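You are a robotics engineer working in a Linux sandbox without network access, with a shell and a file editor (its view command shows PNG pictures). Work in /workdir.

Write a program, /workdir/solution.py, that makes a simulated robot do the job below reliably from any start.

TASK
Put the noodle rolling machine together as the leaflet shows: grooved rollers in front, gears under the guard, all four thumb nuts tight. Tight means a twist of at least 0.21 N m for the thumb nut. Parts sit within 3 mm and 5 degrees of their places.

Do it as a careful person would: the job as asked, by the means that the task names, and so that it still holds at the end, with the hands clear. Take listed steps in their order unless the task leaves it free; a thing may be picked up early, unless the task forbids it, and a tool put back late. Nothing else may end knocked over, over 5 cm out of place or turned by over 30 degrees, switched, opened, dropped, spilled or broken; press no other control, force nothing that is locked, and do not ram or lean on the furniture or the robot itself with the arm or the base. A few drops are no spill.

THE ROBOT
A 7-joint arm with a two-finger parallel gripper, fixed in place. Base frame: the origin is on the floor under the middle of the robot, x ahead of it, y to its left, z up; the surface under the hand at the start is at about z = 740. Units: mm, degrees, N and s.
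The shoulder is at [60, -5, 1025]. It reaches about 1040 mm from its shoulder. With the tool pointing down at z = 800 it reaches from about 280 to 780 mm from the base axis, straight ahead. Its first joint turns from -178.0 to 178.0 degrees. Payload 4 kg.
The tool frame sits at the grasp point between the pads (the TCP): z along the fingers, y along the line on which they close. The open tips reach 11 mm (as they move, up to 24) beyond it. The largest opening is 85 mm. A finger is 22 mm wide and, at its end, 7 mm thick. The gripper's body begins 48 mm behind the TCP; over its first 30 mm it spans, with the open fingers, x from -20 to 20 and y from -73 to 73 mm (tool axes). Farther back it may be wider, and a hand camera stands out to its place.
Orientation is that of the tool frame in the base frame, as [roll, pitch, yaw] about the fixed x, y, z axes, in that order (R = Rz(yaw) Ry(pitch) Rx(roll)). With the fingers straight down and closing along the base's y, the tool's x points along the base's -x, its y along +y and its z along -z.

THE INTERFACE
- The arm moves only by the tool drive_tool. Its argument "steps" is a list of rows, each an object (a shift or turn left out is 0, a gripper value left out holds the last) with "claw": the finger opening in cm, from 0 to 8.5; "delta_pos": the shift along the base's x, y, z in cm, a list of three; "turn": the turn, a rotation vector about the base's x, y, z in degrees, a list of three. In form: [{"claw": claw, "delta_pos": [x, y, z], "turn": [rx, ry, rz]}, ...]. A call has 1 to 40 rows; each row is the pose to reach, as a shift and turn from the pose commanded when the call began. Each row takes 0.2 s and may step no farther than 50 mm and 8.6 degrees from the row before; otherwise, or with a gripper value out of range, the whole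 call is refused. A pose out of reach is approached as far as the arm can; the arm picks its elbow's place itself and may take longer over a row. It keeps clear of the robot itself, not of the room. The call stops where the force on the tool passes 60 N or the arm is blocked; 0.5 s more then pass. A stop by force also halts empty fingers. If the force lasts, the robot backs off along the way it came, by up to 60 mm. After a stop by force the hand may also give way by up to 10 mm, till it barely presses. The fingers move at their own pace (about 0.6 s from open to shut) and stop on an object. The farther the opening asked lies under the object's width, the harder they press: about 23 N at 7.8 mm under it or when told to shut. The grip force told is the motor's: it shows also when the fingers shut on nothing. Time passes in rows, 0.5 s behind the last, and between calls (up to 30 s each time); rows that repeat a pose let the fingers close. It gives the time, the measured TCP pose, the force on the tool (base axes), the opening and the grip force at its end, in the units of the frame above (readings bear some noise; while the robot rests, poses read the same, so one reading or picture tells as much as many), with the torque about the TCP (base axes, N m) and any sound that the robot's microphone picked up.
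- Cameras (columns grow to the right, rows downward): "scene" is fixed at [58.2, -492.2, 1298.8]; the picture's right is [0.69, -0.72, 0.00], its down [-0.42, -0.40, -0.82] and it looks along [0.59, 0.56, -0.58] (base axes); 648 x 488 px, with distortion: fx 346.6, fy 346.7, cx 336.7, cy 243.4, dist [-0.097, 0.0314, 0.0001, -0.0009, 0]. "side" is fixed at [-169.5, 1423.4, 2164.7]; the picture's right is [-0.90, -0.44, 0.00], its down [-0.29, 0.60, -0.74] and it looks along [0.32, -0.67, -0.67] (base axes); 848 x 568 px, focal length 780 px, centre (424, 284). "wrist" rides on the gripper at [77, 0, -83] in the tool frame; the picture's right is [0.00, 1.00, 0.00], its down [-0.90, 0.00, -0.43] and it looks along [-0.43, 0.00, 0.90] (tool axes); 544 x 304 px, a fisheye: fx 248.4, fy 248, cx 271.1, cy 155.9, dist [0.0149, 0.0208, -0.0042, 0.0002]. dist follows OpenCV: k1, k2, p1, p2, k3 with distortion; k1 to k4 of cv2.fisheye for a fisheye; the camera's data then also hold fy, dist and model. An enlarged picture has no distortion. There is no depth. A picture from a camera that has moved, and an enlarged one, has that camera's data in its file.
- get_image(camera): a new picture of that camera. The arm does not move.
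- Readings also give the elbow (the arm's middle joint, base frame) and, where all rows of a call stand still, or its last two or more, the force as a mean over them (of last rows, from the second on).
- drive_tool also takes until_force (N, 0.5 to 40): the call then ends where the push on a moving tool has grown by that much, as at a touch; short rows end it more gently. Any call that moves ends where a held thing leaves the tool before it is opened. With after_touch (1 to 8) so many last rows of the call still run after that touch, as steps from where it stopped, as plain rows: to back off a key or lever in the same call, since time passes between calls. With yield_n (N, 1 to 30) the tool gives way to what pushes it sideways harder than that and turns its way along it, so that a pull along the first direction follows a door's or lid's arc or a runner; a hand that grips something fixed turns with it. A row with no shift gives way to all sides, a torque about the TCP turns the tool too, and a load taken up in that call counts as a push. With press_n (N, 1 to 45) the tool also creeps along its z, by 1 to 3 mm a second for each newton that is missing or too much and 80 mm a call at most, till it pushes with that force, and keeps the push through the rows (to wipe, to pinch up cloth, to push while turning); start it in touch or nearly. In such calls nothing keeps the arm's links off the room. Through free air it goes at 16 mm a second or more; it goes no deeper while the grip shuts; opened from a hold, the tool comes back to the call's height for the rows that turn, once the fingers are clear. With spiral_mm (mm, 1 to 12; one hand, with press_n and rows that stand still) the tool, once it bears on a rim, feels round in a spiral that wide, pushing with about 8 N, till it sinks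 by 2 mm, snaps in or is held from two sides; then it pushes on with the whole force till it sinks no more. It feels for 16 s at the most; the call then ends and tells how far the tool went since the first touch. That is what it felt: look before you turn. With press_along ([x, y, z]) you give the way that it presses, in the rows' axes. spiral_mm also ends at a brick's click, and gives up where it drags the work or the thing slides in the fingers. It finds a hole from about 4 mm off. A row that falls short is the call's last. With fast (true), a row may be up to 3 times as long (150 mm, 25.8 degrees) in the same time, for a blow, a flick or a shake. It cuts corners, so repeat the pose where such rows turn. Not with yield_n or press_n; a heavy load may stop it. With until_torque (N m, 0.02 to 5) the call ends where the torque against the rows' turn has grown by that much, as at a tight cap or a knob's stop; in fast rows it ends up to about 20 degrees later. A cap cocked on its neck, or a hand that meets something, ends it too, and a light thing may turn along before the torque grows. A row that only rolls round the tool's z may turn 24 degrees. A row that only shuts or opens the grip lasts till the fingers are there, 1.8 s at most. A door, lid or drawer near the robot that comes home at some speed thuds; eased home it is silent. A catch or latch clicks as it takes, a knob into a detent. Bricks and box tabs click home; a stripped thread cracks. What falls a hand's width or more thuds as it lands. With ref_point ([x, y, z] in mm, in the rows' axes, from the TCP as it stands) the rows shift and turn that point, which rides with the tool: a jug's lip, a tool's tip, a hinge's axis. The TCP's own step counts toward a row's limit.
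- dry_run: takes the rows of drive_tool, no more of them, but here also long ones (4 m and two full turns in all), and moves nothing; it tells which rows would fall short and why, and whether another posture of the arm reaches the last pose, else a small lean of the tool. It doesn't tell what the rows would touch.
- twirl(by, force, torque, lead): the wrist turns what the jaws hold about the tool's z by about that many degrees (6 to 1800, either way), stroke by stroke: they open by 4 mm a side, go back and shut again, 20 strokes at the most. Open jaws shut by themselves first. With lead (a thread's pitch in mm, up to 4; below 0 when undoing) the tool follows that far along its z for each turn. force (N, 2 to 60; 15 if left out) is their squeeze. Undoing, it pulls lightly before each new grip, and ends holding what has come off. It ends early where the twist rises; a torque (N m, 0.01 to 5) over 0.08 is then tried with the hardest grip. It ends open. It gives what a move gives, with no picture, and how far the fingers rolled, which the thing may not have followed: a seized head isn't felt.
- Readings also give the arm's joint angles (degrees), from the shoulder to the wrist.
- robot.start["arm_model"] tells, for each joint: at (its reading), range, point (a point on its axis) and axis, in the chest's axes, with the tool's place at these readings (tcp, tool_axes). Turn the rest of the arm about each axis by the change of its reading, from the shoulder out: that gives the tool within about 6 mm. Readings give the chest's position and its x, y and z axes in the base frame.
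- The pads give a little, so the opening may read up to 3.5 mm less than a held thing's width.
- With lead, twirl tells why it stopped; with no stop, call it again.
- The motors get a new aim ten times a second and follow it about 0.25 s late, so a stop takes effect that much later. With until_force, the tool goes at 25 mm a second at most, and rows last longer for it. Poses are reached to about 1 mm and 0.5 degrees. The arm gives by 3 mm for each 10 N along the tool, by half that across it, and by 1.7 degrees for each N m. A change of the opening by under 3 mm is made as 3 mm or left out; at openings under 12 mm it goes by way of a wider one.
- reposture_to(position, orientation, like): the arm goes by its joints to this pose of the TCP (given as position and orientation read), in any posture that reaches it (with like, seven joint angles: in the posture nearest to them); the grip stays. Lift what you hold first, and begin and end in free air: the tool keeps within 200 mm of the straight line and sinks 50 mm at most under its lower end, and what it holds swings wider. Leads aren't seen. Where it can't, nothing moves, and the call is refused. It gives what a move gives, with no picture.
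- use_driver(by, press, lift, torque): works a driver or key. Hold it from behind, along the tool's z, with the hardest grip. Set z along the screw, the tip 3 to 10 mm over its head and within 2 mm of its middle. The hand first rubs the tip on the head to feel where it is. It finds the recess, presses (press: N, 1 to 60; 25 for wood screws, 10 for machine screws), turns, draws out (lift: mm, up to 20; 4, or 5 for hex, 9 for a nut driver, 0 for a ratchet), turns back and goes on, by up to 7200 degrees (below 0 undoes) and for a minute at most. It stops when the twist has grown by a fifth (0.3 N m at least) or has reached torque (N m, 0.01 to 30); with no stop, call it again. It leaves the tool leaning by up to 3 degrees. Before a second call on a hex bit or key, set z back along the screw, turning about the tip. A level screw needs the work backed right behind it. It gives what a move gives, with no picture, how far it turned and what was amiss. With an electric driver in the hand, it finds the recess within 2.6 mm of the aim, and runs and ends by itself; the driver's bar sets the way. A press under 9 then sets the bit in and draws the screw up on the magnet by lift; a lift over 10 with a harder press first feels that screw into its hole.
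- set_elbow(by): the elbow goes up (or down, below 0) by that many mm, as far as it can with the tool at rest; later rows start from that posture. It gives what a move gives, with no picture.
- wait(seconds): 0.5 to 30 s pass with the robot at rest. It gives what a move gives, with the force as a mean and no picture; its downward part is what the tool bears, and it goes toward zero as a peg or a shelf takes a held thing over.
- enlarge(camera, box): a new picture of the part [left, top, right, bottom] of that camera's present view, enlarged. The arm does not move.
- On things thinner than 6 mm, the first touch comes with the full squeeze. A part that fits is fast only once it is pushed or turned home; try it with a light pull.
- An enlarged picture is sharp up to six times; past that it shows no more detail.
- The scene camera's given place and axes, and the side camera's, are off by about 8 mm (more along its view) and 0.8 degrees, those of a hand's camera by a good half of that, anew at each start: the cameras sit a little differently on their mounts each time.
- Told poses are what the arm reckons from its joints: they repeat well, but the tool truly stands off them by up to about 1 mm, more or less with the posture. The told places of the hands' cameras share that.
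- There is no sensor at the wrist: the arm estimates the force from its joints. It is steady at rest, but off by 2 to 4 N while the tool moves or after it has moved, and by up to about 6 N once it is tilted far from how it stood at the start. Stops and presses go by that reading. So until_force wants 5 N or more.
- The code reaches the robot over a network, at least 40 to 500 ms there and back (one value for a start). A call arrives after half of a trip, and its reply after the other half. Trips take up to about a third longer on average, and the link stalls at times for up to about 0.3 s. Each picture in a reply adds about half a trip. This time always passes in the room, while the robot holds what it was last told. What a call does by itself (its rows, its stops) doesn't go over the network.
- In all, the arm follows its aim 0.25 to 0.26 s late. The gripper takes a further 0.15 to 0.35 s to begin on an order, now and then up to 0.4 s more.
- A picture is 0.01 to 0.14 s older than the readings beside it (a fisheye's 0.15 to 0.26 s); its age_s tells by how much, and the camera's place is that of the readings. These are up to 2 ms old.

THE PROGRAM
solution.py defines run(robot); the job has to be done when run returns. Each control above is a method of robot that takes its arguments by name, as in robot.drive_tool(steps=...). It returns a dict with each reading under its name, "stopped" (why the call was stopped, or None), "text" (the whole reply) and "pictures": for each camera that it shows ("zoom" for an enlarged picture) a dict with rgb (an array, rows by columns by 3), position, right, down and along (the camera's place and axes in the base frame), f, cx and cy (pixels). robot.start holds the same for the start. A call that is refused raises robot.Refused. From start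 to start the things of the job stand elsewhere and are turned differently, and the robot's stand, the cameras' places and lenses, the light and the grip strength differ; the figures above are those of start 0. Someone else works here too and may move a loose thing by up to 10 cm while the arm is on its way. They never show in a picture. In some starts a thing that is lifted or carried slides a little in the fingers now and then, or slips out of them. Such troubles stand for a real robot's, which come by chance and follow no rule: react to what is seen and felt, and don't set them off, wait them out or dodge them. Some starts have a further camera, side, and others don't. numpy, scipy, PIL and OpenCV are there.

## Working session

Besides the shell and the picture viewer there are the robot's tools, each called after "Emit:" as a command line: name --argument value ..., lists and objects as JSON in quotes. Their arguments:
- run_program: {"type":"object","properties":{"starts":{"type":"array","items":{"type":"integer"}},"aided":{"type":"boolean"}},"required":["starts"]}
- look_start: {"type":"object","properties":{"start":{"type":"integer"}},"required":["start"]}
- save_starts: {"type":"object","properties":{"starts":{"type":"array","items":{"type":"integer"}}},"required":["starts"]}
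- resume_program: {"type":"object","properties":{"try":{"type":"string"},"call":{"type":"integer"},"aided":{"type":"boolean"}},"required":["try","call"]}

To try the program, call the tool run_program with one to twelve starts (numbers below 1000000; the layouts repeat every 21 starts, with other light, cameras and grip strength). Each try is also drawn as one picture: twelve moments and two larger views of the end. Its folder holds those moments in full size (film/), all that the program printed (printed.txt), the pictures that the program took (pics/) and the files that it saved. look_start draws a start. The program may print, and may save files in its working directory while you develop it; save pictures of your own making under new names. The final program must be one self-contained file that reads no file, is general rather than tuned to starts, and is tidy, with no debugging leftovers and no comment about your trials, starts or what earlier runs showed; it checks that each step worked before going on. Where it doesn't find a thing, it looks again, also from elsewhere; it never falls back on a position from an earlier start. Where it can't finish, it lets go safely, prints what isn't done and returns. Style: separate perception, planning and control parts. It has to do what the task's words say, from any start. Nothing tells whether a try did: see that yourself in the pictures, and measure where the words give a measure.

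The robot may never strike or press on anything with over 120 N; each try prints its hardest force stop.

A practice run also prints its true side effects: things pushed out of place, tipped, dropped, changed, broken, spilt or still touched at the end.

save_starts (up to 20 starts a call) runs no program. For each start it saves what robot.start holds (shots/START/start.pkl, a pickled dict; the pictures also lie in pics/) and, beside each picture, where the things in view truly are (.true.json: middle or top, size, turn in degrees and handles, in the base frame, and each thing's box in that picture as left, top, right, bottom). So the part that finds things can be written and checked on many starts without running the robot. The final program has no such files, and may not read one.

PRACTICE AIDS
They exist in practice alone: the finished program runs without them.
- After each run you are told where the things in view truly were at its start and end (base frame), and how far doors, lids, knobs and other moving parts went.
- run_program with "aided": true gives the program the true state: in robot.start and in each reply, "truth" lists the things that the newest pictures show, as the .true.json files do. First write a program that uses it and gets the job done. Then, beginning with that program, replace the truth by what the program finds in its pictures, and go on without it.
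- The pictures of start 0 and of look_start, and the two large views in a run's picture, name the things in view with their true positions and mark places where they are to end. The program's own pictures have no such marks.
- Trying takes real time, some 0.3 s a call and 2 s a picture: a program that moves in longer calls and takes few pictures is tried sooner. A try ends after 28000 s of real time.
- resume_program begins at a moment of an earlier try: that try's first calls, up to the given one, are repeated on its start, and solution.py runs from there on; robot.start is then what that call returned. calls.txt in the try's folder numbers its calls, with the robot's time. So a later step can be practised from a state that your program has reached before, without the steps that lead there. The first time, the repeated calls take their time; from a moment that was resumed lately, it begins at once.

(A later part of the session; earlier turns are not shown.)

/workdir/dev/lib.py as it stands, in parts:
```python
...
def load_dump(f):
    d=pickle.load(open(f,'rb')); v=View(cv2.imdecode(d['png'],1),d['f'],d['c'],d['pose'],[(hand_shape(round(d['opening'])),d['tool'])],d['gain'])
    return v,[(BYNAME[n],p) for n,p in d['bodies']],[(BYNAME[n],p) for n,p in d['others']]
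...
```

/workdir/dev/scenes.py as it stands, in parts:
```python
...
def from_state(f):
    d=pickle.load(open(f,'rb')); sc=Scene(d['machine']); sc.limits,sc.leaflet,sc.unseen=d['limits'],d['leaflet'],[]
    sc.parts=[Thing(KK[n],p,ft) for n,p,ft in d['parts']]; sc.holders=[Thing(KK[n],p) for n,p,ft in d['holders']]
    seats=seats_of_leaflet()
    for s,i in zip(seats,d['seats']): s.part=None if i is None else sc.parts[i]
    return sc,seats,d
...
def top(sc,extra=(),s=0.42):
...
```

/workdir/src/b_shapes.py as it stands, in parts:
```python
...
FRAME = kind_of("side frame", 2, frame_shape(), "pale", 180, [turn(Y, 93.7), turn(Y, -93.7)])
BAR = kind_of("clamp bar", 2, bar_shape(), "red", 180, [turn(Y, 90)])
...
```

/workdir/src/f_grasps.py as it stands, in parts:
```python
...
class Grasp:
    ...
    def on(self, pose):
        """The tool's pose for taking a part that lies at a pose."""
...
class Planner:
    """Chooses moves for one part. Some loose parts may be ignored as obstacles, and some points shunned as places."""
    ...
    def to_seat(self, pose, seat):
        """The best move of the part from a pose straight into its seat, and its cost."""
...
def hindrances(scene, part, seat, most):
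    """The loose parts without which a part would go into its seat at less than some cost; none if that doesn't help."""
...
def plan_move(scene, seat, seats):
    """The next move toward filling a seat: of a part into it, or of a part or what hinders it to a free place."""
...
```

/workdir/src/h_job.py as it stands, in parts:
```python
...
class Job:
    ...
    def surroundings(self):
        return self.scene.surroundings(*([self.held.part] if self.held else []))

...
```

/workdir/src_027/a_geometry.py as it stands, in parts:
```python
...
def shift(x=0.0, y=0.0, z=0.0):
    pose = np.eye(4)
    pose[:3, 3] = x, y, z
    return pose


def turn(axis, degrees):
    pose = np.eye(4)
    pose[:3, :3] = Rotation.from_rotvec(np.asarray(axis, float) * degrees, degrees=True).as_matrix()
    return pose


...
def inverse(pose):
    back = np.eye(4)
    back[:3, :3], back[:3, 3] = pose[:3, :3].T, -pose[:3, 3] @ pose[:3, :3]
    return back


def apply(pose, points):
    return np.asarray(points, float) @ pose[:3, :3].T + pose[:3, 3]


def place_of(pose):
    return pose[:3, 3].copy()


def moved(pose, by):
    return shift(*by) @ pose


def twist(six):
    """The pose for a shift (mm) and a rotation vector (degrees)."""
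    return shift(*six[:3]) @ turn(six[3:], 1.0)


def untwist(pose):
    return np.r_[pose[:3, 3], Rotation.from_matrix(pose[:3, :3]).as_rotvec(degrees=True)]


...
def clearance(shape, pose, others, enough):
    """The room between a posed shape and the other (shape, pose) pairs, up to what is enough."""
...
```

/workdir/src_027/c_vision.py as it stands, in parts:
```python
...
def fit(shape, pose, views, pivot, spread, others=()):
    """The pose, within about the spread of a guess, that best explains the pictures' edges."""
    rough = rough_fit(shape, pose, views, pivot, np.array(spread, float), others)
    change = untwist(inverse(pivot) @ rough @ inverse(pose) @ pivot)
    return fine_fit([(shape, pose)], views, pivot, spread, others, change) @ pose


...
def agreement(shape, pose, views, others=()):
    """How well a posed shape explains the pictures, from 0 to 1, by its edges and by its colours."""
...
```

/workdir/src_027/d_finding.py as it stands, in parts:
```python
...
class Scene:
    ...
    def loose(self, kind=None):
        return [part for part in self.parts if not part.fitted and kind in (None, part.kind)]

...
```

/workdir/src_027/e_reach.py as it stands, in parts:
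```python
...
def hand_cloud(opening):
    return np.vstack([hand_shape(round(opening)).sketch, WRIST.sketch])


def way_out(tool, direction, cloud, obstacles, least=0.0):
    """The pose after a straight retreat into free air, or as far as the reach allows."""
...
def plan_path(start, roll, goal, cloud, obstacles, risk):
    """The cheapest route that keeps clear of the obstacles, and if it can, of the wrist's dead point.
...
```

```bash
cd /workdir/runs; for r in 02[4-9]_* 03*; do awk -v r=$r '/ <- /{p=$0; sub(/.*<- /,"",p); sub(/ \[.*/,"",p)} /  hold /{print r, $1, p, $0}' $r/log.txt; done | python -c "
import sys,re,collections
H=collections.defaultdict(list)
for l in sys.stdin:
    m=re.match(r'(\S+) \[(\d+)\] (.*?) \[\d+\]\s+hold (\S+) \[(.*?)\]',l)
    if not m: continue
    v=[float(x) for x in m[5].split()]; H[m[3]].append(float(m[4]))
    if float(m[4])<0.8 or max(map(abs,v[:3]))>3.5 or abs(v[4])>4: print(m[1],m[2],m[3],m[4],v)
import numpy as np
for k,v in H.items(): print(k,len(v),np.percentile(v,[0,5,50]).round(2))
"; grep -n "^24[345] " 032_start8/q.txt | cut -c1-250
```

```text
024_start0 562 feed table 0.93 [-3.69, -0.58, 11.7, 2.65, -2.66, 0.05]
024_start11 484 feed table 1.00 [-2.94, 0.29, 4.4, 0.24, 0.02, -0.52]
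024_start4 248 hand wheel 0.78 [-0.11, 0.48, 1.53, -0.06, -0.79, -1.03]
024_start6 55 side frame 0.86 [-0.31, -0.09, 5.05, -0.13, 0.21, -0.13]
024_start6 76 side frame 0.76 [-0.29, -0.2, 0.86, -0.02, 0.3, 0.09]
026_start0 633 hand wheel 0.27 [0.07, -1.19, 0.43, 0.2, -2.24, -0.24]
026_start13 497 feed table 0.73 [1.84, -0.44, -7.59, 0.13, -4.15, 0.15]
026_start15 546 feed table 0.90 [-1.34, -0.29, 5.31, -0.15, -0.94, 0.11]
026_start16 553 feed table 1.05 [-3.33, -0.28, 4.23, -1.26, 0.2, 0.36]
026_start4 626 feed table 0.99 [-2.27, -0.11, 3.79, 0.2, 0.32, -0.48]
027_start0 533 feed table 0.89 [-5.88, -0.23, 13.84, 3.44, 1.91, 0.04]
027_start4 51 side frame 0.82 [-0.21, 0.31, 6.9, -0.28, -0.38, 0.31]
032_start10 514 feed table 0.76 [0.08, 0.02, 0.29, -0.56, 0.41, -1.0]
032_start15 52 side frame 0.89 [-1.18, -0.13, 3.51, 0.03, -0.68, -0.0]
032_start8 245 clamp bar 0.59 [21.22, -0.03, 4.15, 0.23, 7.76, 0.88]
032_start9 237 bearing block 1.07 [2.84, -0.21, 4.0, -0.68, -1.74, -0.54]
side frame 72 [0.76 0.85 0.96]
grooved roller 54 [0.91 0.92 0.98]
smooth roller 27 [0.86 0.87 0.94]
drive roller 27 [0.83 0.87 1.  ]
bearing block 110 [0.91 0.99 1.06]
clamp bar 52 [0.59 0.99 1.04]
thumb nut 111 [0.93 0.97 1.02]
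feed table 42 [0.73 0.82 0.95]
gear guard 24 [0.93 0.96 1.03]
hand wheel 28 [0.27 0.79 0.93]
186:243 drive_tool t=573.0 [398.2, 274.0, 799.3] [-180.0, -0.1, 48.6] q=[30.6, 37.4, -12.0, 107.1, 12.2, 36.7, -1.4] el=[282.2, 125.0, 1360.1] F=[0.1, -0.9, 0.9] w=18.0 
187:244 drive_tool t=577.7 [298.4, 551.4, 936.8] [-179.8, -0.1, 45.1] q=[60.2, 45.5, -13.9, 59.4, 10.1, 75.9, -27.4] el=[213.2, 257.0, 1320.9] F=[-0.8, -0.2, 0.2] w=18.0 awk: fatal: cannot open file `025_start0/log.txt' for reading: No such file or directory
awk: fatal: cannot open file `025_start10/log.txt' for reading: No such file or directory
awk: fatal: cannot open file `025_start13/log.txt' for reading: No such file or directory
awk: fatal: cannot open file `025_start14/log.txt' for reading: No such file or directory
awk: fatal: cannot open file `025_start15/log.txt' for reading: No such file or directory
awk: fatal: cannot open file `025_start16/log.txt' for reading: No such file or directory
awk: fatal: cannot open file `025_start18/log.txt' for reading: No such file or directory
awk: fatal: cannot open file `025_start2/log.txt' for reading: No such file or directory
awk: fatal: cannot open file `025_start4/log.txt' for reading: No such file or directory
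awk: fatal: cannot open file `025_start6/log.txt' for reading: No such file or directory
awk: fatal: cannot open file `025_start7/log.txt' for reading: No such file or directory
awk: fatal: cannot open file `025_start8/log.txt' for reading: No such file or directory
```

```bash
cd /workdir/dev; cat > t_p8.py <<'E'
from scenes import *
sc,seats,d=from_state('/workdir/runs/032_start8/s/236.pkl')
seat=[s for s in seats if s.name=='left bar'][0]
mv=plan_move(sc,seat,seats); part=mv.part; print(part.middle, len(BAR.shape.sketch))
tool=mv.grasp.on(part.pose); hold=inverse(tool)@part.pose
cloud=np.vstack([hand_cloud(18),apply(hold,BAR.shape.sketch)]); sur=sc.surroundings(part)
start=way_out(tool,Z,cloud,sur,20); print(place_of(start))
before=moved(mv.goal@inverse(hold),(seat.travel+10)*Z); goal=way_out(before,Z,cloud,sur); print(place_of(goal))
path=plan_path(start,-1.4,goal,cloud,sur,sc.drop_risk)
for p in path: print(place_of(p), clearance(BAR.shape,p@hold,sur,100))
E
OMP_NUM_THREADS=1 python t_p8.py; cat ../src/a_geometry.py | sed -n 95,263p
```

```text
[398.63 273.78 745.85] 48
[398.62 273.77 799.06]
[297.98 551.5  935.77]
[398.62 273.77 799.06] 25.609876510056637
[398.62 273.77 814.06] 38.095221281201205
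[398.62 273.77 829.06] 42.46757261876457
[398.62 273.77 850.4 ] 61.40184704451713
[398.62 273.77 871.74] 67.60814220301332
[398.62 273.77 893.08] 67.778996076753
[398.62 273.77 914.42] 68.03466287565502
[398.62 273.77 935.77] 71.12036799010289
[391.43 293.61 935.77] 62.505508629750516
[384.24 313.45 935.77] 54.43059478381965
[377.06 333.29 935.77] 36.299087627641185
[369.87 353.12 935.77] 30.218738445547558
[362.68 372.96 935.77] 30.206230102584527
[355.49 392.8  935.77] 30.181786851306185
[348.3  412.64 935.77] 30.160994179408334
[341.11 432.48 935.77] 30.145662028527227
[333.92 452.31 935.77] 47.92456149496275
[326.74 472.15 935.77] 58.514480065017786
[319.55 491.99 935.77] 40.82549497561963
[312.36 511.83 935.77] 30.03707387859062
[305.17 531.67 935.77] 30.019114847670878
[297.98 551.5  935.77] 29.999953539454665


def spaced(low, high, step):
    """Middles of equal pieces of a range, each about a step long."""
    count = max(1, int((high - low) / step + 0.63))
    return low + (np.arange(count) + 0.5) * (high - low) / count


def spanning(low, high, step):
    """Values from one end of a range to the other, a step apart at most."""
    return np.linspace(low, high, int(np.ceil(abs(high - low) / step)) + 1)


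def edge_rows(points, tangent, first, second, rounding, side=0.0):
    """Edge samples: core point, tangent, both face normals, rounding, and side for a rod's flank."""
    columns = [np.broadcast_to(c, points.shape) for c in (points, tangent, first, second)]
    return np.hstack(columns + [np.tile([rounding, side], (len(points), 1))])


class Box:
    """A block between the given ranges, with rounded edges."""

    def __init__(self, x, y, z, rounding=0.0, colour=None, drawn=True):
        limits = np.sort(np.array([x, y, z], float), axis=1)
        self.middle, self.half = limits.mean(1), (limits[:, 1] - limits[:, 0]) / 2
        self.rounding, self.colour, self.drawn = rounding, colour, drawn
        normals = np.vstack([np.eye(3), -np.eye(3)])
        self.planes = np.column_stack([normals, normals @ self.middle + np.tile(self.half, 2)])

    def edges(self, step):
        rows, axes, core = [], np.eye(3), self.half - self.rounding
        for k, s, t in itertools.product(range(3), (-1, 1), (-1, 1)):
            i, j = (k + 1) % 3, (k + 2) % 3
            run = spaced(-core[k], core[k], step)[:, None] * axes[k]
            points = self.middle + run + s * core[i] * axes[i] + t * core[j] * axes[j]
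            rows.append(edge_rows(points, axes[k], s * axes[i], t * axes[j], self.rounding))
        return np.vstack(rows)

    def skin(self, step):
        rows = []
        for k, s in itertools.product(range(3), (-1, 1)):
            runs = [[s * h] if i == k else spaced(-h, h, step) for i, h in enumerate(self.half)]
            points = self.middle + np.array(list(itertools.product(*runs)))
            rows.append(np.hstack([points, np.tile(s * np.eye(3)[k], (len(points), 1))]))
        return np.vstack(rows)

    def wire(self, step):
        runs = ([spanning(-h, h, step) if i == k else (-h, h) for i, h in enumerate(self.half)] for k in range(3))
        return self.middle + np.unique([point for run in runs for point in itertools.product(*run)], axis=0)


class Rod:
    """A cylinder along axis 0, 1 or 2 through a point, over a range of that axis."""

    def __init__(self, axis, through, span, radius, rounding=0.0, colour=None, drawn=True):
        self.axis, self.u, self.v = np.roll(np.eye(3), -axis, axis=0)
        self.foot = np.asarray(through, float) * (1 - self.axis)
        self.span, self.radius, self.rounding = sorted(span), radius, rounding
        self.colour, self.drawn = colour, drawn
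        normals = np.vstack([self.spokes(12), self.axis, -self.axis])
        reach = np.r_[np.full(12, 0.97 * radius), self.span[1], -self.span[0]]
        self.planes = np.column_stack([normals, normals @ self.foot + reach])

    def spokes(self, count):
        angles = np.arange(count)[:, None] * 2 * np.pi / count
        return np.cos(angles) * self.u + np.sin(angles) * self.v

    def rim(self, level, radius, facing, outward, step):
        spokes = self.spokes(max(12, int(2 * np.pi * self.radius / step / 4 + 0.37) * 4))
        points = self.foot + level * self.axis + radius * spokes
        return edge_rows(points, np.cross(self.axis, spokes), facing * self.axis, outward * spokes, self.rounding)

    def edges(self, step):
        r, (low, high) = self.rounding, self.span
        core = self.foot + spaced(low + r, high - r, step)[:, None] * self.axis
        flanks = [edge_rows(core, self.axis, 0, 0, self.radius, side) for side in (-1, 1)]
        return np.vstack(flanks + [self.rim(low + r, self.radius - r, -1, 1, step),
                                   self.rim(high - r, self.radius - r, 1, 1, step)])

    def skin(self, step):
        spokes = self.spokes(max(8, int(2 * np.pi * self.radius / step)))
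        rows = [np.hstack([self.foot + level * self.axis + self.radius * spokes, spokes])
                for level in spaced(*self.span, step)]
        for (level, facing), radius in itertools.product(zip(self.span, (-1, 1)), spaced(0, self.radius, step)):
            spokes = self.spokes(max(3, int(2 * np.pi * radius / step)))
            points = self.foot + level * self.axis + radius * spokes
            rows.append(np.hstack([points, np.tile(facing * self.axis, (len(points), 1))]))
        return np.vstack(rows)

    def wire(self, step):
        ring = self.foot + self.radius * self.spokes(max(2, int(np.pi * self.radius / step / 2)) * 4)
        return np.vstack([ring + level * self.axis for level in spanning(*self.span, 1.5 * step)])


def bore(axis, mouth, facing, radius, step=1.5):
    """Edge samples of the mouth of a round hole."""
    return Rod(axis, mouth, (0, 1), radius).rim(mouth[axis], radius, facing, -1, step)


class Shape:
    """A rigid thing made of boxes and rods, with samples of its edges and of its skin."""

    def __init__(self, solids, marks=(), step=3.0, colour=None):
        self.solids, self.colour = solids, colour
        self.planes = np.stack([s.planes[np.arange(14) % len(s.planes)] for s in solids])
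        edges, skin, self.colours = list(marks), [], []
        owners = [-1] * sum(len(rows) for rows in marks)
        for index, solid in enumerate(solids):
            others = np.arange(len(solids)) != index
            rows = solid.skin(2 * step)
            rows = rows[self.distance(rows[:, :3], others) > 0.05]
            skin.append(rows)
            self.colours += [solid.colour or colour] * len(rows)
            if solid.drawn:
                rows = solid.edges(step)
                corner = rows[:, :3] + rows[:, 12:13] * (rows[:, 6:9] + rows[:, 9:12])
                edges.append(rows[(self.distance(corner, others) > 0.3) | (rows[:, 13] != 0)])
                owners += [index] * len(edges[-1])
        self.owners = np.array(owners)
        self.edges = np.vstack(edges) if edges else np.zeros((0, 14))
        self.skin, self.colours = np.vstack(skin), np.array(self.colours)
        self.wire, self.sketch = (np.vstack([solid.wire(k * step) for solid in solids]) for k in (2, 8))
        self.low, self.high = self.wire.min(0), self.wire.max(0)
        self.middle, self.radius = (self.low + self.high) / 2, np.linalg.norm(self.high - self.low) / 2

    def distance(self, points, which=slice(None)):
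        """How far points lie outside the shape (at least); negative inside."""
        planes = self.planes[which]
        return (planes[..., :3] @ points.T - planes[..., 3:]).max(1).min(0, initial=np.inf)

    def nearest(self, points, enough):
        """The least distance of the points, up to what is enough."""
        near = ((points > self.low - enough) & (points < self.high + enough)).all(1)
        return self.distance(points[near]).min(initial=enough)

    def hides(self, eye, points, margin, owners=-1):
        """Which points the shape, grown by a margin, hides from the eye; a point's own solid doesn't count."""
        normals, reach = self.planes[..., :3], self.planes[..., 3:] + margin
        inside = reach - normals @ points.T
        rate = normals @ (eye - points).T
        cut = inside / np.where(np.abs(rate) < 1e-9, 1e-9, rate)
        enter = np.where(rate <= -1e-9, cut, 0.0).max(1, initial=0.0)
        leave = np.where(rate > -1e-9, cut, 1.0).min(1, initial=1.0)
        return ((enter < leave) & (np.arange(len(self.planes))[:, None] != owners)).any(0)

    def outline(self, eye):
        """Edge points that the eye sees, their tangents, which are silhouettes, and their rows."""
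        core, tangent, first, second = (self.edges[:, k:k + 3] for k in (0, 3, 6, 9))
        rounding, side = self.edges[:, 12], self.edges[:, 13]
        sight = eye - core
        sees_first, sees_second = (sight * first).sum(1) > rounding, (sight * second).sum(1) > rounding
        across, outward = unit(np.cross(tangent, sight)), unit(first + second)
        across *= np.where(side != 0, side, np.sign((across * outward).sum(1)))[:, None]
        crease = sees_first & sees_second
        points = core + rounding[:, None] * np.where(crease[:, None], outward, across)
        rows = np.flatnonzero(sees_first | sees_second | (side != 0))
        rows = rows[~self.hides(eye, points[rows] + 0.3 * unit(sight[rows]), -0.1, self.owners[rows])]
        return points[rows], tangent[rows], ~crease[rows], rows


def clearance(shape, pose, others, enough):
    """The room between a posed shape and the other (shape, pose) pairs, up to what is enough."""
    for other, there in others:
        between = inverse(there) @ pose
        middle = apply(between, shape.middle)
        if np.linalg.norm(middle - np.clip(middle, other.low, other.high)) < shape.radius + enough:
            enough = other.nearest(apply(between, shape.wire), enough)
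            enough = shape.nearest(apply(inverse(between), other.wire), enough)
    return enough
```

```bash
cd /workdir/src; cat b_shapes.py
```

```text
# ======================================================================================
# The shapes of the things, and their places in the machine
# ======================================================================================
# The machine's frame lies on the base plate between the studs: x to the back, y to the left.

BENCH_HEIGHT = 740.0
PLATE = 14.0
STUD_X, STUD_Y, STUD_TOP = 66.0, 79.0, 122.5
POST_X, POST_TOP = 78.0, 27.5
SLOT_X, FRAME_TOP, BAR_TOP = 30.0, 94.0, 106.0
LOWER_AXLE, UPPER_AXLE = 33.0, 65.0
SHAFT_SHOULDER, SHAFT_END = 97.0, 127.0
NUT_TOP, KNURL_RIDGES, THREAD_PITCH = 14.7, 14, 1.25
SIGNS = (-1, 1)


def base_shape():
    solids = [Box((-87.3, 97.4), (-131.6, 107.8), (-PLATE, 0), 1.5),
              Box((POST_X - 6.7, POST_X + 6.7), (-6.7, 6.7), (0, POST_TOP), 1.0, "steel"),
              Box((-60.5, 60.5), (-130, -126.5), (0, 6), drawn=False)]
    for s in SIGNS:
        solids.append(Box((s * 57.2, s * 60.5), (-126.5, -96.7), (0, 6), drawn=False))
        solids += [Rod(2, (s * STUD_X, t * STUD_Y, 0), (0, STUD_TOP), 3.9, 1.0, "steel") for t in SIGNS]
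    for screw, ear in ((120, (107.8, 130)), (-144.1, (-154, -131.6))):
        solids += [Box((-71.9, -48.1), ear, (-PLATE, -9.5), 0.5),
                   Rod(2, (-60, screw, 0), (-9.5, -7), 4.3, 0.5, "steel")]
    return Shape(solids, colour="red")


def frame_shape():
    wall = (-9, 9)
    solids = [Box((-15, 15), (-78, 78), (0, 7)), Box(wall, (-78, 78), (7, 27))]
    solids += [Box(wall, tooth, (27, FRAME_TOP)) for tooth in ((-78, -36.8), (-23.2, 23.2), (36.8, 78))]
    return Shape(solids, [bore(2, (0, s * STUD_X, FRAME_TOP), 1, 4.7) for s in SIGNS], colour="pale")


def bar_shape():
    return Shape([Box((-8.9, 8.9), (-78, 78), (0, 12))],
                 [bore(2, (0, s * STUD_X, 12), 1, 4.9) for s in SIGNS], 2.0, "red")


def block_shape():
    flanges = [Box((s * 9.7, s * 12.4), (-11, 11), (0, 22), 0.9) for s in SIGNS]
    return Shape(flanges + [Box((-9.7, 9.7), (-5.8, 5.8), (0, 21.9), 0.3)], (), 1.2, "brass")


def nut_shape():
    return Shape([Rod(2, (0, 0, 0), (4.8, NUT_TOP), 14.8, 0.9), Rod(2, (0, 0, 0), (0, 4.8), 9, 0.5)],
                 [bore(2, (0, 0, NUT_TOP), 1, 5.0, 0.8), bore(2, (0, 0, 0), -1, 5.0, 0.8)], 1.5, "dark")


def roller_shape(colour, driven=False):
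    spans = [((-63, 63), 16, colour), ((-SHAFT_SHOULDER, -63), 6, "steel"), ((63, 95.8), 6, "steel"),
             ((95.8, 105), 16.7, "dark")] + driven * [((-SHAFT_END, -SHAFT_SHOULDER), 4.9, "steel")]
    return Shape([Rod(0, (0, 0, 0), span, radius, 0.5, paint) for span, radius, paint in spans], (), 2.5)


def guard_shape():
    solids = [Box((0.4, 4.3), (-56, 56), (0, 92), 0.8), Box((4.3, 14), (-56, 56), (0, 3.9), 0.8),
              Box((-14.5, 0.4), (-56, 56), (88, 92), 0.8)]
    return Shape(solids + [Box((-14.5, 0.4), (s * 52, s * 56), (0, 88), 0.8) for s in SIGNS], colour="green")


def feed_table_shape():
    solids = [Box((-60.2, 60.2), (-26.1, 26.1), (45.2, 50), 0.8), Box((-30.2, 30.2), (-15.3, 15.3), (0, 45.2), 0.8, "dark")]
    return Shape(solids + [Box((s * 57.5, s * 60.1), (-26.4, 26.4), (50, 62), 0.5) for s in SIGNS], (), 2.5, "grey")


def wheel_shape():
    solids = [Rod(0, (0, 0, 0), (-8, 8), 41.9, 0.7), Rod(0, (0, 0, 0), (-13, 13), 11.9, 0.7),
              Rod(0, (0, 0, 25.8), (-36.5, -8), 6.8, 2.0, "dark")]
    marks = [bore(0, (s * x, 0, 0), s, radius, step) for s in SIGNS for x, radius, step in ((13, 5.3, 1.5), (8, 34.1, 3.0))]
    return Shape(solids, marks, 2.0, "red")


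def rack_shape():
    solids = [Box((s * 74, s * 84), (-124, 124), (0, 18)) for s in SIGNS]
    solids += [Box((-74, 74), (s * 114, s * 122), (0, 8)) for s in SIGNS]
    for s, t, y in itertools.product(SIGNS, SIGNS, (-93, -31, 31, 93)):
        solids.append(Box((s * 74, s * 84), (y + t * 7.5, y + t * 12.5), (18, 30), drawn=False))
    return Shape(solids, step=4.0, colour="pale")


def wheel_stand_shape():
    walls = [Box((s * 9.5, s * 13.5), (-28, 28), (4, 20)) for s in SIGNS]
    return Shape([Box((-27, 27), (-35, 35), (0, 4))] + walls, step=2.0, colour="pale")


def leaflet_shape():
    """The board, upright in its own frame, and the room that its prop takes behind it."""
    return Shape([Box((0, 3), (-210, 210), (0, 297), colour="pale"),
                  Box((3, 170), (-134, 134), (20, 295), colour="steel", drawn=False)], step=8.0)


def tip_reach(opening):
    """How far the finger tips stand beyond the TCP at an opening."""
    return np.sqrt(57.5 ** 2 - (opening / 2 - 5.7) ** 2) - 33.2


@functools.lru_cache(maxsize=None)
def hand_shape(opening):
    """The gripper's fingers and palm in the tool frame."""
    pad, tip = opening / 2, tip_reach(opening)
    solids = [Box((-20, 20), (-42, 42), (-85, -56), drawn=False),
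              Rod(2, (0, 0, 0), (-140, -78), 38.5, drawn=False)]
    knuckle = np.array([58 + 0.05 * opening, -63 - 0.28 * opening])
    for s in SIGNS:
        steps = [(11, 0, 7.3, 37.5, 0), (8, 7, 14, 38, 5), (8, 7, 18, 40, 18), (10, 5, 24, 45, 30),
                 (15, 1, 31, 57, 39)]
        solids += [Box((-wide, wide), (s * (pad + inner), s * (pad + outer)), (tip - far, tip - near), drawn=False)
                   for wide, inner, outer, far, near in steps]
        for part in (0.35, 0.7, 1.0):
            y, z = (1 - part) * np.array([pad + 25, tip - 51]) + part * knuckle
            inner = (1 - part) * pad + part * 8
            solids.append(Box((-20, 20), (s * inner, s * (y + 6)), (z - 12, z + 5), drawn=False))
    return Shape(solids, step=4.0)


def wrist_shape():
    """What rides behind the gripper: the wrist, the camera and the other attachments."""
    boxes = [((62, 104), (-16, 16), (-118, -76)), ((30, 80), (-10, 10), (-135, -100)),
             ((30, 82), (-47, 47), (-190, -140)), ((-60, -35), (-16, 16), (-138, -90))]
    return Shape([Rod(2, (0, 0, 0), (-355, -140), 48, drawn=False)] + [Box(*box, drawn=False) for box in boxes], step=7.0)


@functools.lru_cache(maxsize=None)
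def block_of_room(x, y, z):
    return Shape([Box(x, y, z, drawn=False)], step=200.0)


BASE, WRIST = base_shape(), wrist_shape()
BENCH = block_of_room((-1500, 1500), (-1500, 1500), (-100, 0))
ROBOT_STAND = (block_of_room((-200, 130), (-75, 75), (0, 1110)), np.eye(4))
WALL = block_of_room((0, 500), (-1500, 1500), (-100, 1500))


def resting(shape, tilt=np.eye(4), lift=0.0):
    """The pose of a tilted shape that rests on the bench, its middle over the origin."""
    middle = apply(tilt, shape.middle)
    return shift(-middle[0], -middle[1], lift - apply(tilt, shape.wire)[:, 2].min()) @ tilt


@dataclass(eq=False)
class Kind:
    """A sort of thing: how it looks, how it may lie, and how well that fixes its pose.

    The rests are lists of resting poses, from the usual ones to those that are hardest to set right.
    """
    name: str
    count: int
    shape: Shape
    colour: str
    period: float
    rests: list
    play: tuple = (3, 3, 0.1, 0.05, 0.05, 4)
    telltale: Shape = None

    @property
    def leaning(self):
        """The rests, and poses tilted from them as when the thing leans on something."""
        tilts = [np.eye(4)] + [turn(axis, 25) for axis in (X, -X, Y, -Y)]
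        return [resting(self.shape, tilt @ rest) for rests in self.rests for rest in rests[::1 + len(rests) // 4] for tilt in tilts]

    def rank(self, pose):
        """Which of the lists of rests a pose is nearest to."""
        return int(np.argmin([min(angle_between(pose[2, :3], rest[2, :3]) for rest in rests) for rests in self.rests]))


def kind_of(name, count, shape, colour, period, *falls, **more):
    rests = [[resting(shape, tilt) for tilt in tilts] for tilts in ([np.eye(4)], *falls)]
    return Kind(name, count, shape, colour, period, rests, **more)


def roller_kind(name, count, colour, driven=False):
    shape = roller_shape(colour, driven)
    spigot = Shape([Rod(0, (0, 0, 0), (-SHAFT_END, -SHAFT_SHOULDER - 5), 4.9, 0.5)], step=1.0) if driven else None
    return Kind(name, count, shape, colour, 360, [[resting(shape, lift=7.3)], [resting(shape)]],
                (3, 3, 0.15, 0.01, 0.1, 2), spigot)


def wheel_kind():
    shape = wheel_shape()
    rests = [[resting(shape, turn(X, roll)) for roll in range(0, 360, 30)],
             [resting(shape, turn(Y, 79) @ turn(X, roll)) for roll in range(0, 360, 45)], [resting(shape, turn(Y, -66))]]
    return Kind("hand wheel", 1, shape, "red", 360, rests, (3, 3, 1.2, 12, 2, 6))


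FRAME = kind_of("side frame", 2, frame_shape(), "pale", 180, [turn(Y, 93.7), turn(Y, -93.7)])
BAR = kind_of("clamp bar", 2, bar_shape(), "red", 180, [turn(Y, 90)])
BLOCK = kind_of("bearing block", 4, block_shape(), "brass", 180, [turn(X, 90)], [turn(Y, 90)], play=(2, 2, 0.1, 0.05, 0.05, 6))
NUT = kind_of("thumb nut", 4, nut_shape(), "dark", 360, [turn(X, 90)], [turn(X, 180)], play=(2, 2, 0.1, 0.05, 0.05, 6))
GUARD = kind_of("gear guard", 1, guard_shape(), "green", 360, [turn(Y, 96.3), turn(X, 90), turn(X, -90)], [turn(Y, -90)])
FEED_TABLE = kind_of("feed table", 1, feed_table_shape(), "grey", 180, [turn(X, 76.5), turn(X, -76.5)], [turn(X, 180)])
GROOVED, SMOOTH = roller_kind("grooved roller", 2, "brass"), roller_kind("smooth roller", 1, "grey")
DRIVE, WHEEL = roller_kind("drive roller", 1, "grey", True), wheel_kind()
RACK = kind_of("roller rack", 1, rack_shape(), "pale", 180)
STAND = kind_of("wheel stand", 1, wheel_stand_shape(), "pale", 180)
LEAFLET, ROLLERS = leaflet_shape(), (GROOVED, SMOOTH, DRIVE)
PARTS = [GUARD, WHEEL, BAR, FRAME, GROOVED, DRIVE, SMOOTH, FEED_TABLE, BLOCK, NUT]


@dataclass(eq=False)
class Thing:
    """A thing that was seen, and how well it matched. A perched one doesn't lie flat on the bench."""
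    kind: Kind
    pose: np.ndarray
    fitted: bool = False
    perched: bool = False
    merit: float = 1.0

    @property
    def play(self):
        """How far its pose may be off, in a level frame."""
        return np.maximum(self.kind.play, (0, 0, 5, 7, 7, 0) if self.perched else 0)

    @property
    def body(self):
        return self.kind.shape, self.pose

    @property
    def middle(self):
        return apply(self.pose, self.kind.shape.middle)
```

```bash
cd /workdir/src; cat c_vision.py; sed -n 1,95p a_geometry.py
```

```text
# ======================================================================================
# Perception: pictures, fitting shapes to them, and finding things
# ======================================================================================

BENCH_COLOUR = np.array([186.0, 158.0, 112.0])


def rise(value, low, high):
    return np.clip((value - low) / (high - low), 0.0, 1.0)


def nearest_pixel(image, pixels, *layer):
    columns = np.clip(np.rint(pixels[..., 0]), 0, image.shape[1] - 1).astype(int)
    rows = np.clip(np.rint(pixels[..., 1]), 0, image.shape[0] - 1).astype(int)
    return image[(rows, columns) + layer]


class View:
    """A picture without distortion, its camera's pose, and the shapes that stand before the lens."""

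    def __init__(self, rgb, focal, centre, pose, screens=(), gain=1.0):
        self.rgb, self.focal, self.centre, self.pose = rgb, focal, np.array(centre, float), pose
        self.screens, self.gain = list(screens), gain
        self.size = np.array(rgb.shape[1::-1])
        self.tone = cv2.GaussianBlur(np.sqrt(255.0 * rgb.astype(np.float32)), (0, 0), 0.8)
        self.cache = {}

    @property
    def eye(self):
        return self.pose[:3, 3]

    def project(self, points):
        local = apply(inverse(self.pose), points)
        return local[..., :2] / np.maximum(local[..., 2:], 1.0) * self.focal + self.centre

    def contains(self, pixels, border=3):
        return ((pixels >= border) & (pixels < self.size - border)).all(-1)

    def grain(self, point):
        """The size of a pixel at a point."""
        return max(apply(inverse(self.pose), point)[2], 20.0) / self.focal

    def shrunk(self, factor):
        if factor <= 1:
            return self
        if factor not in self.cache:
            rgb = cv2.resize(self.rgb, None, fx=1 / factor, fy=1 / factor, interpolation=cv2.INTER_AREA)
            self.cache[factor] = View(rgb, self.focal / factor, (self.centre + 0.5) / factor - 0.5, self.pose)
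        small = self.cache[factor]
        small.pose, small.screens, small.gain = self.pose, self.screens, self.gain
        return small

    def shows(self, points, others=()):
        """Which points are in the picture and not behind the hand or one of the other things."""
        seen = self.contains(self.project(points))
        for shape, pose in self.screens + list(others):
            if not seen.any():
                break
            local, eye = apply(inverse(pose), points[seen]), apply(inverse(pose), self.eye)
            to_middle = shape.middle - eye
            if to_middle @ to_middle - (unit(local - eye) @ to_middle).max() ** 2 < (shape.radius + 2) ** 2:
                seen[seen] = ~shape.hides(eye, local, 0.8)
        return seen

    def vacant(self, others, colour=None):
        """1 for the pixels that neither the hand nor a known thing takes up; with a colour, only solids of it count."""
        mask = np.ones(self.rgb.shape[:2], np.uint8)
        for shape, pose in self.screens + list(others):
            for solid in shape.solids:
                corners = apply(pose, solid.wire(1000 if isinstance(solid, Box) else solid.radius / 2))
                counts = colour is None or (solid.colour or shape.colour) in (colour, None)
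                if counts and apply(inverse(self.pose), corners)[:, 2].min() > 2:
                    cv2.fillConvexPoly(mask, cv2.convexHull(np.rint(self.project(corners)).astype(np.int32)), 0)
        mask[[0, -1]] = mask[:, [0, -1]] = 0
        return mask

    def paint(self, name):
        """How well each pixel matches a named colour, from 0 to 1."""
        if "red" not in self.cache:
            red, green, blue = cv2.split(cv2.GaussianBlur(self.rgb, (0, 0), 0.7).astype(np.float32)
                                         * np.float32(self.gain) + 6)
            warm, yellow = np.log(red / green), np.log(green / blue)
            light = (red + green + blue) / (BENCH_COLOUR.sum() + 18)
            tint, redness = yellow + 0.5 * np.abs(warm), warm - 0.6 * yellow
            plain = rise(tint, 0.37, 0.31)
            self.cache.update(
                red=rise(redness, 0.10, 0.25), green=rise(warm, -0.05, -0.2),
                brass=rise(yellow, 0.42, 0.58) * rise(redness, 0.1, 0.0) * rise(warm, -0.15, -0.05),
                pale=plain * rise(light, 0.45, 0.65), grey=rise(tint, 0.30, 0.20) * rise(light, 0.5, 0.7),
                dark=np.maximum(plain * rise(light, 0.95, 0.7), rise(light, 0.42, 0.3) * rise(np.abs(warm), 0.5, 0.35)),
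                wood=rise(np.hypot(warm - 0.15, 0.7 * (yellow - 0.34)), 0.1, 0.06) * rise(light, 0.3, 0.4))
            self.cache["polished"] = np.maximum(self.cache["grey"], 0.5 * self.cache["wood"])  # it may mirror the bench
        return self.cache[name]

    def contours(self):
        """How strong an edge runs through or next to each pixel, for eight directions of its normal."""
        if "contours" not in self.cache:
            dx, dy = (cv2.Sobel(self.tone, cv2.CV_32F, *order, scale=0.25) for order in ((1, 0), (0, 1)))
            layers = []
            for angle in np.arange(8) * np.pi / 8:
                across = np.linalg.norm(dx * np.cos(angle) + dy * np.sin(angle), axis=2)
                along = np.linalg.norm(dy * np.cos(angle) - dx * np.sin(angle), axis=2)
                strength = np.maximum(across - along, 0).astype(np.float32) ** 2
                layers.append(cv2.blur(cv2.dilate(strength / (strength + 100), np.ones((3, 3))), (3, 3)))
            self.cache["contours"] = np.stack(layers, 2)
        return self.cache["contours"]


class Tracing:
    """The edges of a posed shape in one view: where they should lie, and the contrast across them."""

    def __init__(self, shape, pose, view, others, reach):
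        points, tangents, self.silhouette, _ = shape.outline(apply(inverse(pose), view.eye))
        points, tangents = apply(pose, points), tangents @ pose[:3, :3].T
        seen = view.shows(points, others)
        self.view, self.points, self.silhouette = view, points[seen], self.silhouette[seen]
        self.pixels = view.project(self.points)
        along = unit(view.project(self.points + 0.1 * tangents[seen]) - self.pixels)
        self.normals = along[:, ::-1] * [-1, 1]
        self.weights = np.where(self.silhouette, 1.0, 0.4)
        self.offsets = np.arange(-reach, reach + 0.1, 0.5)
        self.contrast = np.zeros((0, len(self.offsets)))
        if seen.any():
            steps = np.arange(-reach - 0.5, reach + 0.6, 0.5)[None, :, None] * self.normals[:, None]
            lines = [(self.pixels[:, None] + steps + side * along[:, None]).astype(np.float32) for side in (-1.5, 0, 1.5)]
            profile = sum(cv2.remap(view.tone, line, None, cv2.INTER_CUBIC, borderMode=cv2.BORDER_REPLICATE)
                          for line in lines) / 3
            self.contrast = np.linalg.norm(profile[:, 2:] - profile[:, :-2], axis=2)

    def slopes(self, pivot):
        """How far each edge moves across itself for each of the six motions of a pivot frame."""
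        motions = [pivot @ twist(0.01 * row) @ inverse(pivot) for row in np.eye(6)]
        return np.column_stack([((self.view.project(apply(m, self.points)) - self.pixels) * self.normals).sum(1)
                                for m in motions]) / 0.01

    def matches(self):
        """The offset and the trust of the picture's edge that goes with each sample."""
        before, peak, after = self.contrast[:, :-2], self.contrast[:, 1:-1], self.contrast[:, 2:]
        offsets, reach = self.offsets[1:-1], self.offsets[-1]
        merit = np.sqrt(peak) * ((peak >= before) & (peak > after) & (peak > 2.5))
        best = np.arange(len(peak)), (merit * np.exp(-1.1 * (offsets / reach) ** 2)).argmax(1)
        fine = offsets + 0.25 * (before - after) / np.minimum(before - 2 * peak + after, -1e-6)
        return np.where(merit[best] > 0, fine[best], 0.0), np.minimum(merit[best] ** 2 / 10, 1.0)


def rough_fit(shape, pose, views, pivot, spread, others=()):
    """Searches the whole spread of poses for the one that lays the most edges on edges."""
    random = np.random.default_rng(0)
    for _ in range(2):
        sway = 2.2 * (np.max(spread[:3]) + 0.7 * np.radians(np.max(spread[3:])) * shape.radius)
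        middle = apply(pose, shape.middle)
        small = [view.shrunk(int(np.clip(sway / view.grain(middle) / 22 + 0.7, 1, 4))) for view in views]
        reach = int(np.clip(max(sway / view.grain(middle) for view in small), 6, 40))
        tracings = [Tracing(shape, pose, view, others, reach) for view in small]
        thin = slice(None, None, 1 + sum(len(t.points) for t in tracings) // 500)
        slopes = np.vstack([t.slopes(pivot) for t in tracings])[thin]
        if len(slopes) < 10:
            return pose
        power = np.vstack([t.contrast for t in tracings])[thin].astype(np.float32) ** 2
        power = power / (power + 50) * np.concatenate([t.weights for t in tracings])[thin, None]
        best = np.zeros((1, 6))
        for level in range(4):
            width = max(1, int(reach / 2 ** (level + 1)))
            eased = cv2.blur(cv2.dilate(power, np.ones((1, width | 1))), ((width + 1) | 1, 1))
            tried = np.vstack([best, best[random.integers(len(best), size=1200)]
                               + random.normal(size=(1200, 6)) * spread * 0.45 ** level])
            columns = np.clip(np.rint(2 * (tried @ slopes.T + reach)), 0, 4 * reach).astype(int)
            merit = eased[np.arange(len(slopes)), columns].mean(1) - 0.004 * ((tried / spread) ** 2).sum(1)
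            best = tried[np.argsort(-merit)[:10]]
        pose = pivot @ twist(best[0]) @ inverse(pivot) @ pose
        spread = 0.3 * spread
    return pose


def weigh(tracing, reach):
    offsets, trust = tracing.matches()
    weights = trust * tracing.weights / (1 + (4 * offsets / reach) ** 2)
    return offsets, weights * min(1.0, 150 / max(len(offsets), 1)) / 0.5 ** 2


def fine_fit(bodies, views, pivot, spread, others=(), change=np.zeros(6), reaches=(5, 4, 3, 2.5, 2.5)):
    """The motion that best lays the edges of some (shape, pose) pairs, moved as one, on the pictures' edges.

    They move about the pivot frame, by about the spread (three shifts, three turns).
    """
    stiffness = np.array(spread, float) ** -2
    for reach in reaches:
        normal, right = np.diag(stiffness), -change * stiffness
        posed = [(shape, pivot @ twist(change) @ inverse(pivot) @ pose) for shape, pose in bodies]
        for view, (k, body) in itertools.product(views, enumerate(posed)):
            tracing = Tracing(*body, view, list(others) + posed[:k] + posed[k + 1:], reach)
            slopes, (offsets, weights) = tracing.slopes(pivot), weigh(tracing, reach)
            normal, right = normal + (slopes.T * weights) @ slopes, right + slopes.T @ (weights * offsets)
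        change = untwist(twist(np.linalg.solve(normal, right)) @ twist(change))
    return pivot @ twist(change) @ inverse(pivot)


def fit(shape, pose, views, pivot, spread, others=()):
    """The pose, within about the spread of a guess, that best explains the pictures' edges."""
    rough = rough_fit(shape, pose, views, pivot, np.array(spread, float), others)
    change = untwist(inverse(pivot) @ rough @ inverse(pose) @ pivot)
    return fine_fit([(shape, pose)], views, pivot, spread, others, change) @ pose


def skin_in_sight(shape, pose, eye, count):
    """About so many skin points that face the eye and have a colour of their own, and those colours."""
    eye = apply(inverse(pose), eye)
    facing = (unit(eye - shape.skin[:, :3]) * shape.skin[:, 3:]).sum(1)
    chance = np.random.default_rng(0).random(len(facing))
    rows = np.flatnonzero((facing > chance) & (shape.colours != "steel"))
    rows = rows[::1 + len(rows) // (2 * count)]
    rows = rows[~shape.hides(eye, shape.skin[rows, :3] + 0.5 * shape.skin[rows, 3:], 0.0)]
    return apply(pose, shape.skin[rows, :3]), shape.colours[rows]


def edge_support(shape, pose, view, others):
    """For each sample of the silhouette, how well an edge of the picture lies on it."""
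    tracing = Tracing(shape, pose, view, others, 3)
    offsets, trust = tracing.matches()
    return (np.minimum(2 * trust, 1) * rise(np.abs(offsets), 1.8, 0.8))[tracing.silhouette]


def agreement(shape, pose, views, others=()):
    """How well a posed shape explains the pictures, from 0 to 1, by its edges and by its colours."""
    edges, colours = [], []
    for view in views:
        view = view.shrunk(int(np.clip(0.45 / view.grain(apply(pose, shape.middle)), 1, 4)))
        edges += list(edge_support(shape, pose, view, others))
        points, names = skin_in_sight(shape, pose, view.eye, 150)
        seen = view.shows(points, others)
        colours += [nearest_pixel(view.paint("polished" if name == "grey" else name), pixel)
                    for name, pixel in zip(names[seen], view.project(points[seen]))]
    if len(edges) < 15 or len(colours) < 5:
        return 0.0
    return float(np.mean(edges) * min(1.0, np.mean(colours) / 0.7))


def coarse(shape, view, point):
    """The view, made as coarse as a search for the shape allows."""
    return view.shrunk(int(np.clip(max(shape.radius / 45, 0.8) / view.grain(point) + 0.5, 1, 5)))


@functools.lru_cache(maxsize=None)
def aspect(shape, colour, eye):
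    """A few skin points of a colour, and a few silhouette points with their tangents, as an eye sees them."""
    skin, names = skin_in_sight(shape, np.eye(4), np.array(eye), 40)
    points, tangents, silhouette, _ = shape.outline(np.array(eye))
    rows = np.flatnonzero(silhouette)[::1 + silhouette.sum() // 80]
    return skin[names == colour], points[rows], tangents[rows]


def sweep(shape, colour, rests, view, spots, vacant):
    """Tries each resting pose at each spot on the bench; gives (merit, pose) for the likeliest ones."""
    paint, contours = view.paint(colour) * vacant, view.contours() * vacant[..., None]
    to_camera, found = inverse(view.pose), []
    cells = np.unique(np.floor(spots[:, :2] / 80), axis=0, return_inverse=True)[1].ravel()

    def lookup(points, steps):
        x, y, z = (points[:, k].astype(np.float32) + steps[:, k, None] for k in range(3))
        scale = view.focal / np.maximum(z, 1)
        columns, rows = (np.clip(u * scale + (middle + 0.5), 0, size - 1).astype(np.int32)
                         for u, middle, size in zip((x, y), view.centre.tolist(), view.size.tolist()))
        return rows, columns

    for cell in range(cells.max() + 1):
        places = spots[cells == cell]
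        anchor = places.mean(0)
        steps = ((places - anchor) @ to_camera[:3, :3].T).astype(np.float32)
        for rest in rests:
            local = to_camera @ moved(rest, anchor)
            skin, points, tangents = aspect(shape, colour, tuple(np.round(-local[:3, 3] @ local[:3, :3] / 50) * 50))
            pixels = lookup(apply(local, skin), steps)
            inside = paint[pixels].sum(1) / np.maximum(vacant[pixels].sum(1), 0.6 * len(skin) + 1)
            likely = np.flatnonzero(inside > 0.55)
            if len(likely):
                points, tangents = apply(local, points), tangents @ local[:3, :3].T
                along = tangents[:, :2] - points[:, :2] * tangents[:, 2:] / points[:, 2:]
                layers = np.rint(np.arctan2(along[:, 0], -along[:, 1]) / (np.pi / 8)).astype(int) % 8
                pixels = lookup(points, steps[likely])
                edges = contours[pixels + (layers,)].sum(1) / np.maximum(vacant[pixels].sum(1), 0.75 * len(points))
                merit = 0.5 * inside[likely] + edges
                found.append((merit.max(), moved(rest, places[likely[merit.argmax()]])))
    return sorted(found, key=lambda item: -item[0])
"""Assembles the noodle rolling machine as its leaflet shows.

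The file has five parts: geometry, the shapes of the things, perception, planning and control.
Lengths are in mm, angles in degrees, poses are 4 x 4 matrices in the robot's base frame.
"""
import contextlib
import dataclasses
import functools
import itertools
import math
from dataclasses import dataclass

import cv2
import numpy as np
from scipy.optimize import least_squares
from scipy.spatial.transform import Rotation

# ======================================================================================
# Geometry
# ======================================================================================

X, Y, Z = np.eye(3)


def unit(v):
    v = np.asarray(v, float)
    return v / np.maximum(np.linalg.norm(v, axis=-1, keepdims=True), 1e-12)


def shift(x=0.0, y=0.0, z=0.0):
    pose = np.eye(4)
    pose[:3, 3] = x, y, z
    return pose


def turn(axis, degrees):
    pose = np.eye(4)
    pose[:3, :3] = Rotation.from_rotvec(np.asarray(axis, float) * degrees, degrees=True).as_matrix()
    return pose


def frame(origin, x, y, z):
    pose = shift(*origin)
    pose[:3, :3] = np.column_stack([x, y, z])
    return pose


def inverse(pose):
    back = np.eye(4)
    back[:3, :3], back[:3, 3] = pose[:3, :3].T, -pose[:3, 3] @ pose[:3, :3]
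    return back


def apply(pose, points):
    return np.asarray(points, float) @ pose[:3, :3].T + pose[:3, 3]


def place_of(pose):
    return pose[:3, 3].copy()


def moved(pose, by):
    return shift(*by) @ pose


def twist(six):
    """The pose for a shift (mm) and a rotation vector (degrees)."""
    return shift(*six[:3]) @ turn(six[3:], 1.0)


def untwist(pose):
    return np.r_[pose[:3, 3], Rotation.from_matrix(pose[:3, :3]).as_rotvec(degrees=True)]


def gap(a, b):
    """Distance and angle between two poses."""
    six = untwist(inverse(a) @ b)
    return np.linalg.norm(six[:3]), np.linalg.norm(six[3:])


def bearing(v):
    return np.degrees(np.arctan2(v[1], v[0]))


def heading(degrees):
    return turn(Z, degrees)[:3, 0]


def wrap(degrees):
    return (degrees + 180.0) % 360.0 - 180.0


def angle_between(a, b):
    return np.degrees(np.arccos(np.clip(unit(a) @ unit(b), -1.0, 1.0)))
```

```bash
cd /workdir/dev; cat > t_h8.py <<'E'
from scenes import *
f='/workdir/runs/032_start8/d/050_245_hold.pkl'
v,B,O=load_dump(f); tool=v.screens[0][1]; shape,pose=B[0]
print(untwist(inverse(tool)@pose))
orig=tool@inverse(twist(np.array([21.22,-0.03,4.15,0.23,7.76,0.88])))@inverse(tool)@pose
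print(untwist(inverse(tool)@orig))
res=[]
t=time.time()
for dx in range(-72,73,12):
  for dz in (0,10):
    for tilt in (0,):
        g=tool@shift(dx,0,dz)@turn(Y,tilt)@inverse(tool)@orig
        p=fit(shape,g,[v],tool,(5,0.5,4,0.7,5,0.7)); res.append((agreement(shape,p,[v]),dx,dz,untwist(inverse(tool)@p@inverse(orig)@tool)))
print(time.time()-t)
for r in sorted(res,key=lambda r:-r[0])[:6]: print(r)
E
OMP_NUM_THREADS=1 python t_h8.py
```

```text
[  25.01   -0.13   33.99  124.31 -122.41   -8.61]
[  -0.27   -0.     30.08  127.28 -127.27    0.  ]
0.7685773372650146
(0.9689043043220932, 72, 10, array([72.97,  0.67, -1.13,  0.2 ,  2.17,  0.52]))
(0.941603443064192, 60, 0, array([69.21,  0.27, -4.8 , -0.14,  6.71,  0.16]))
(0.9067091467596281, 60, 10, array([68.59,  0.27, -4.78, -0.11,  7.1 ,  0.14]))
(0.9058259684043496, 72, 0, array([71.32,  0.24, -4.79, -0.24,  5.32,  0.11]))
(0.8773577408726027, 48, 10, array([51.54,  0.18, -2.54, -0.23,  7.6 ,  0.18]))
(0.8199053094244412, 48, 0, array([48.2 ,  0.42, -0.89, -0.04, -0.77,  0.33]))
```

```bash
cd /workdir/dev; cat > t_15.py <<'E'
from scenes import *
sc,seats,d=from_state('/workdir/runs/032_start15/s/42.pkl')
cv2.imwrite('/workdir/pics/a.png',top(sc,s=0.7))
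seat=seats[0]
for part in sc.loose(FRAME):
    print(part.middle, Planner(sc,part).to_seat(part.pose,seat)[0], Planner(sc,part,sc.loose()).to_seat(part.pose,seat)[0])
    print([ (o.kind.name,o.middle) for o in hindrances(sc,part,seat,6)])
goal=sc.machine@seat.pose
for o in sc.loose():
    print(o.kind.name,apply(inverse(sc.machine),o.middle),clearance(FRAME.shape,goal,[o.body],50))
E
OMP_NUM_THREADS=1 python t_15.py
```

```text
[702.07 217.81 786.67] inf 0.36155196811765217
[('hand wheel', array([250.21, 560.09, 779.67]))]
[566.84 359.24 786.71] inf 0.007581426766368851
[('hand wheel', array([250.21, 560.09, 779.67]))]
gear guard [ 218.8  -343.57   32.23] 50
hand wheel [-27.31 119.14  25.87] 4.585221801372299
clamp bar [-150.53  -65.17   -8.27] 50
clamp bar [-133.38 -240.27   -8.23] 50
side frame [  50.37 -442.37   32.95] 50
side frame [  54.69 -246.75   33.01] 50
grooved roller [-147.35  312.28    9.63] 50
grooved roller [-86.49 299.68   9.72] 50
drive roller [ 38.14 289.22   9.59] 50.0
smooth roller [-25.91 286.94   9.91] 50.0
feed table [185.19 349.    17.14] 50
bearing block [ -74.85 -485.01   -3.15] 50
bearing block [ -19.07 -388.86   -3.08] 50
bearing block [-208.64 -342.83   -3.26] 50
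bearing block [ -56.12 -252.78   -3.07] 50
thumb nut [ -84.96 -427.52   -6.65] 50
thumb nut [ -56.25 -342.72   -6.59] 50
thumb nut [-156.97 -356.27   -6.75] 50
thumb nut [-177.86 -440.69   -6.84] 50
```

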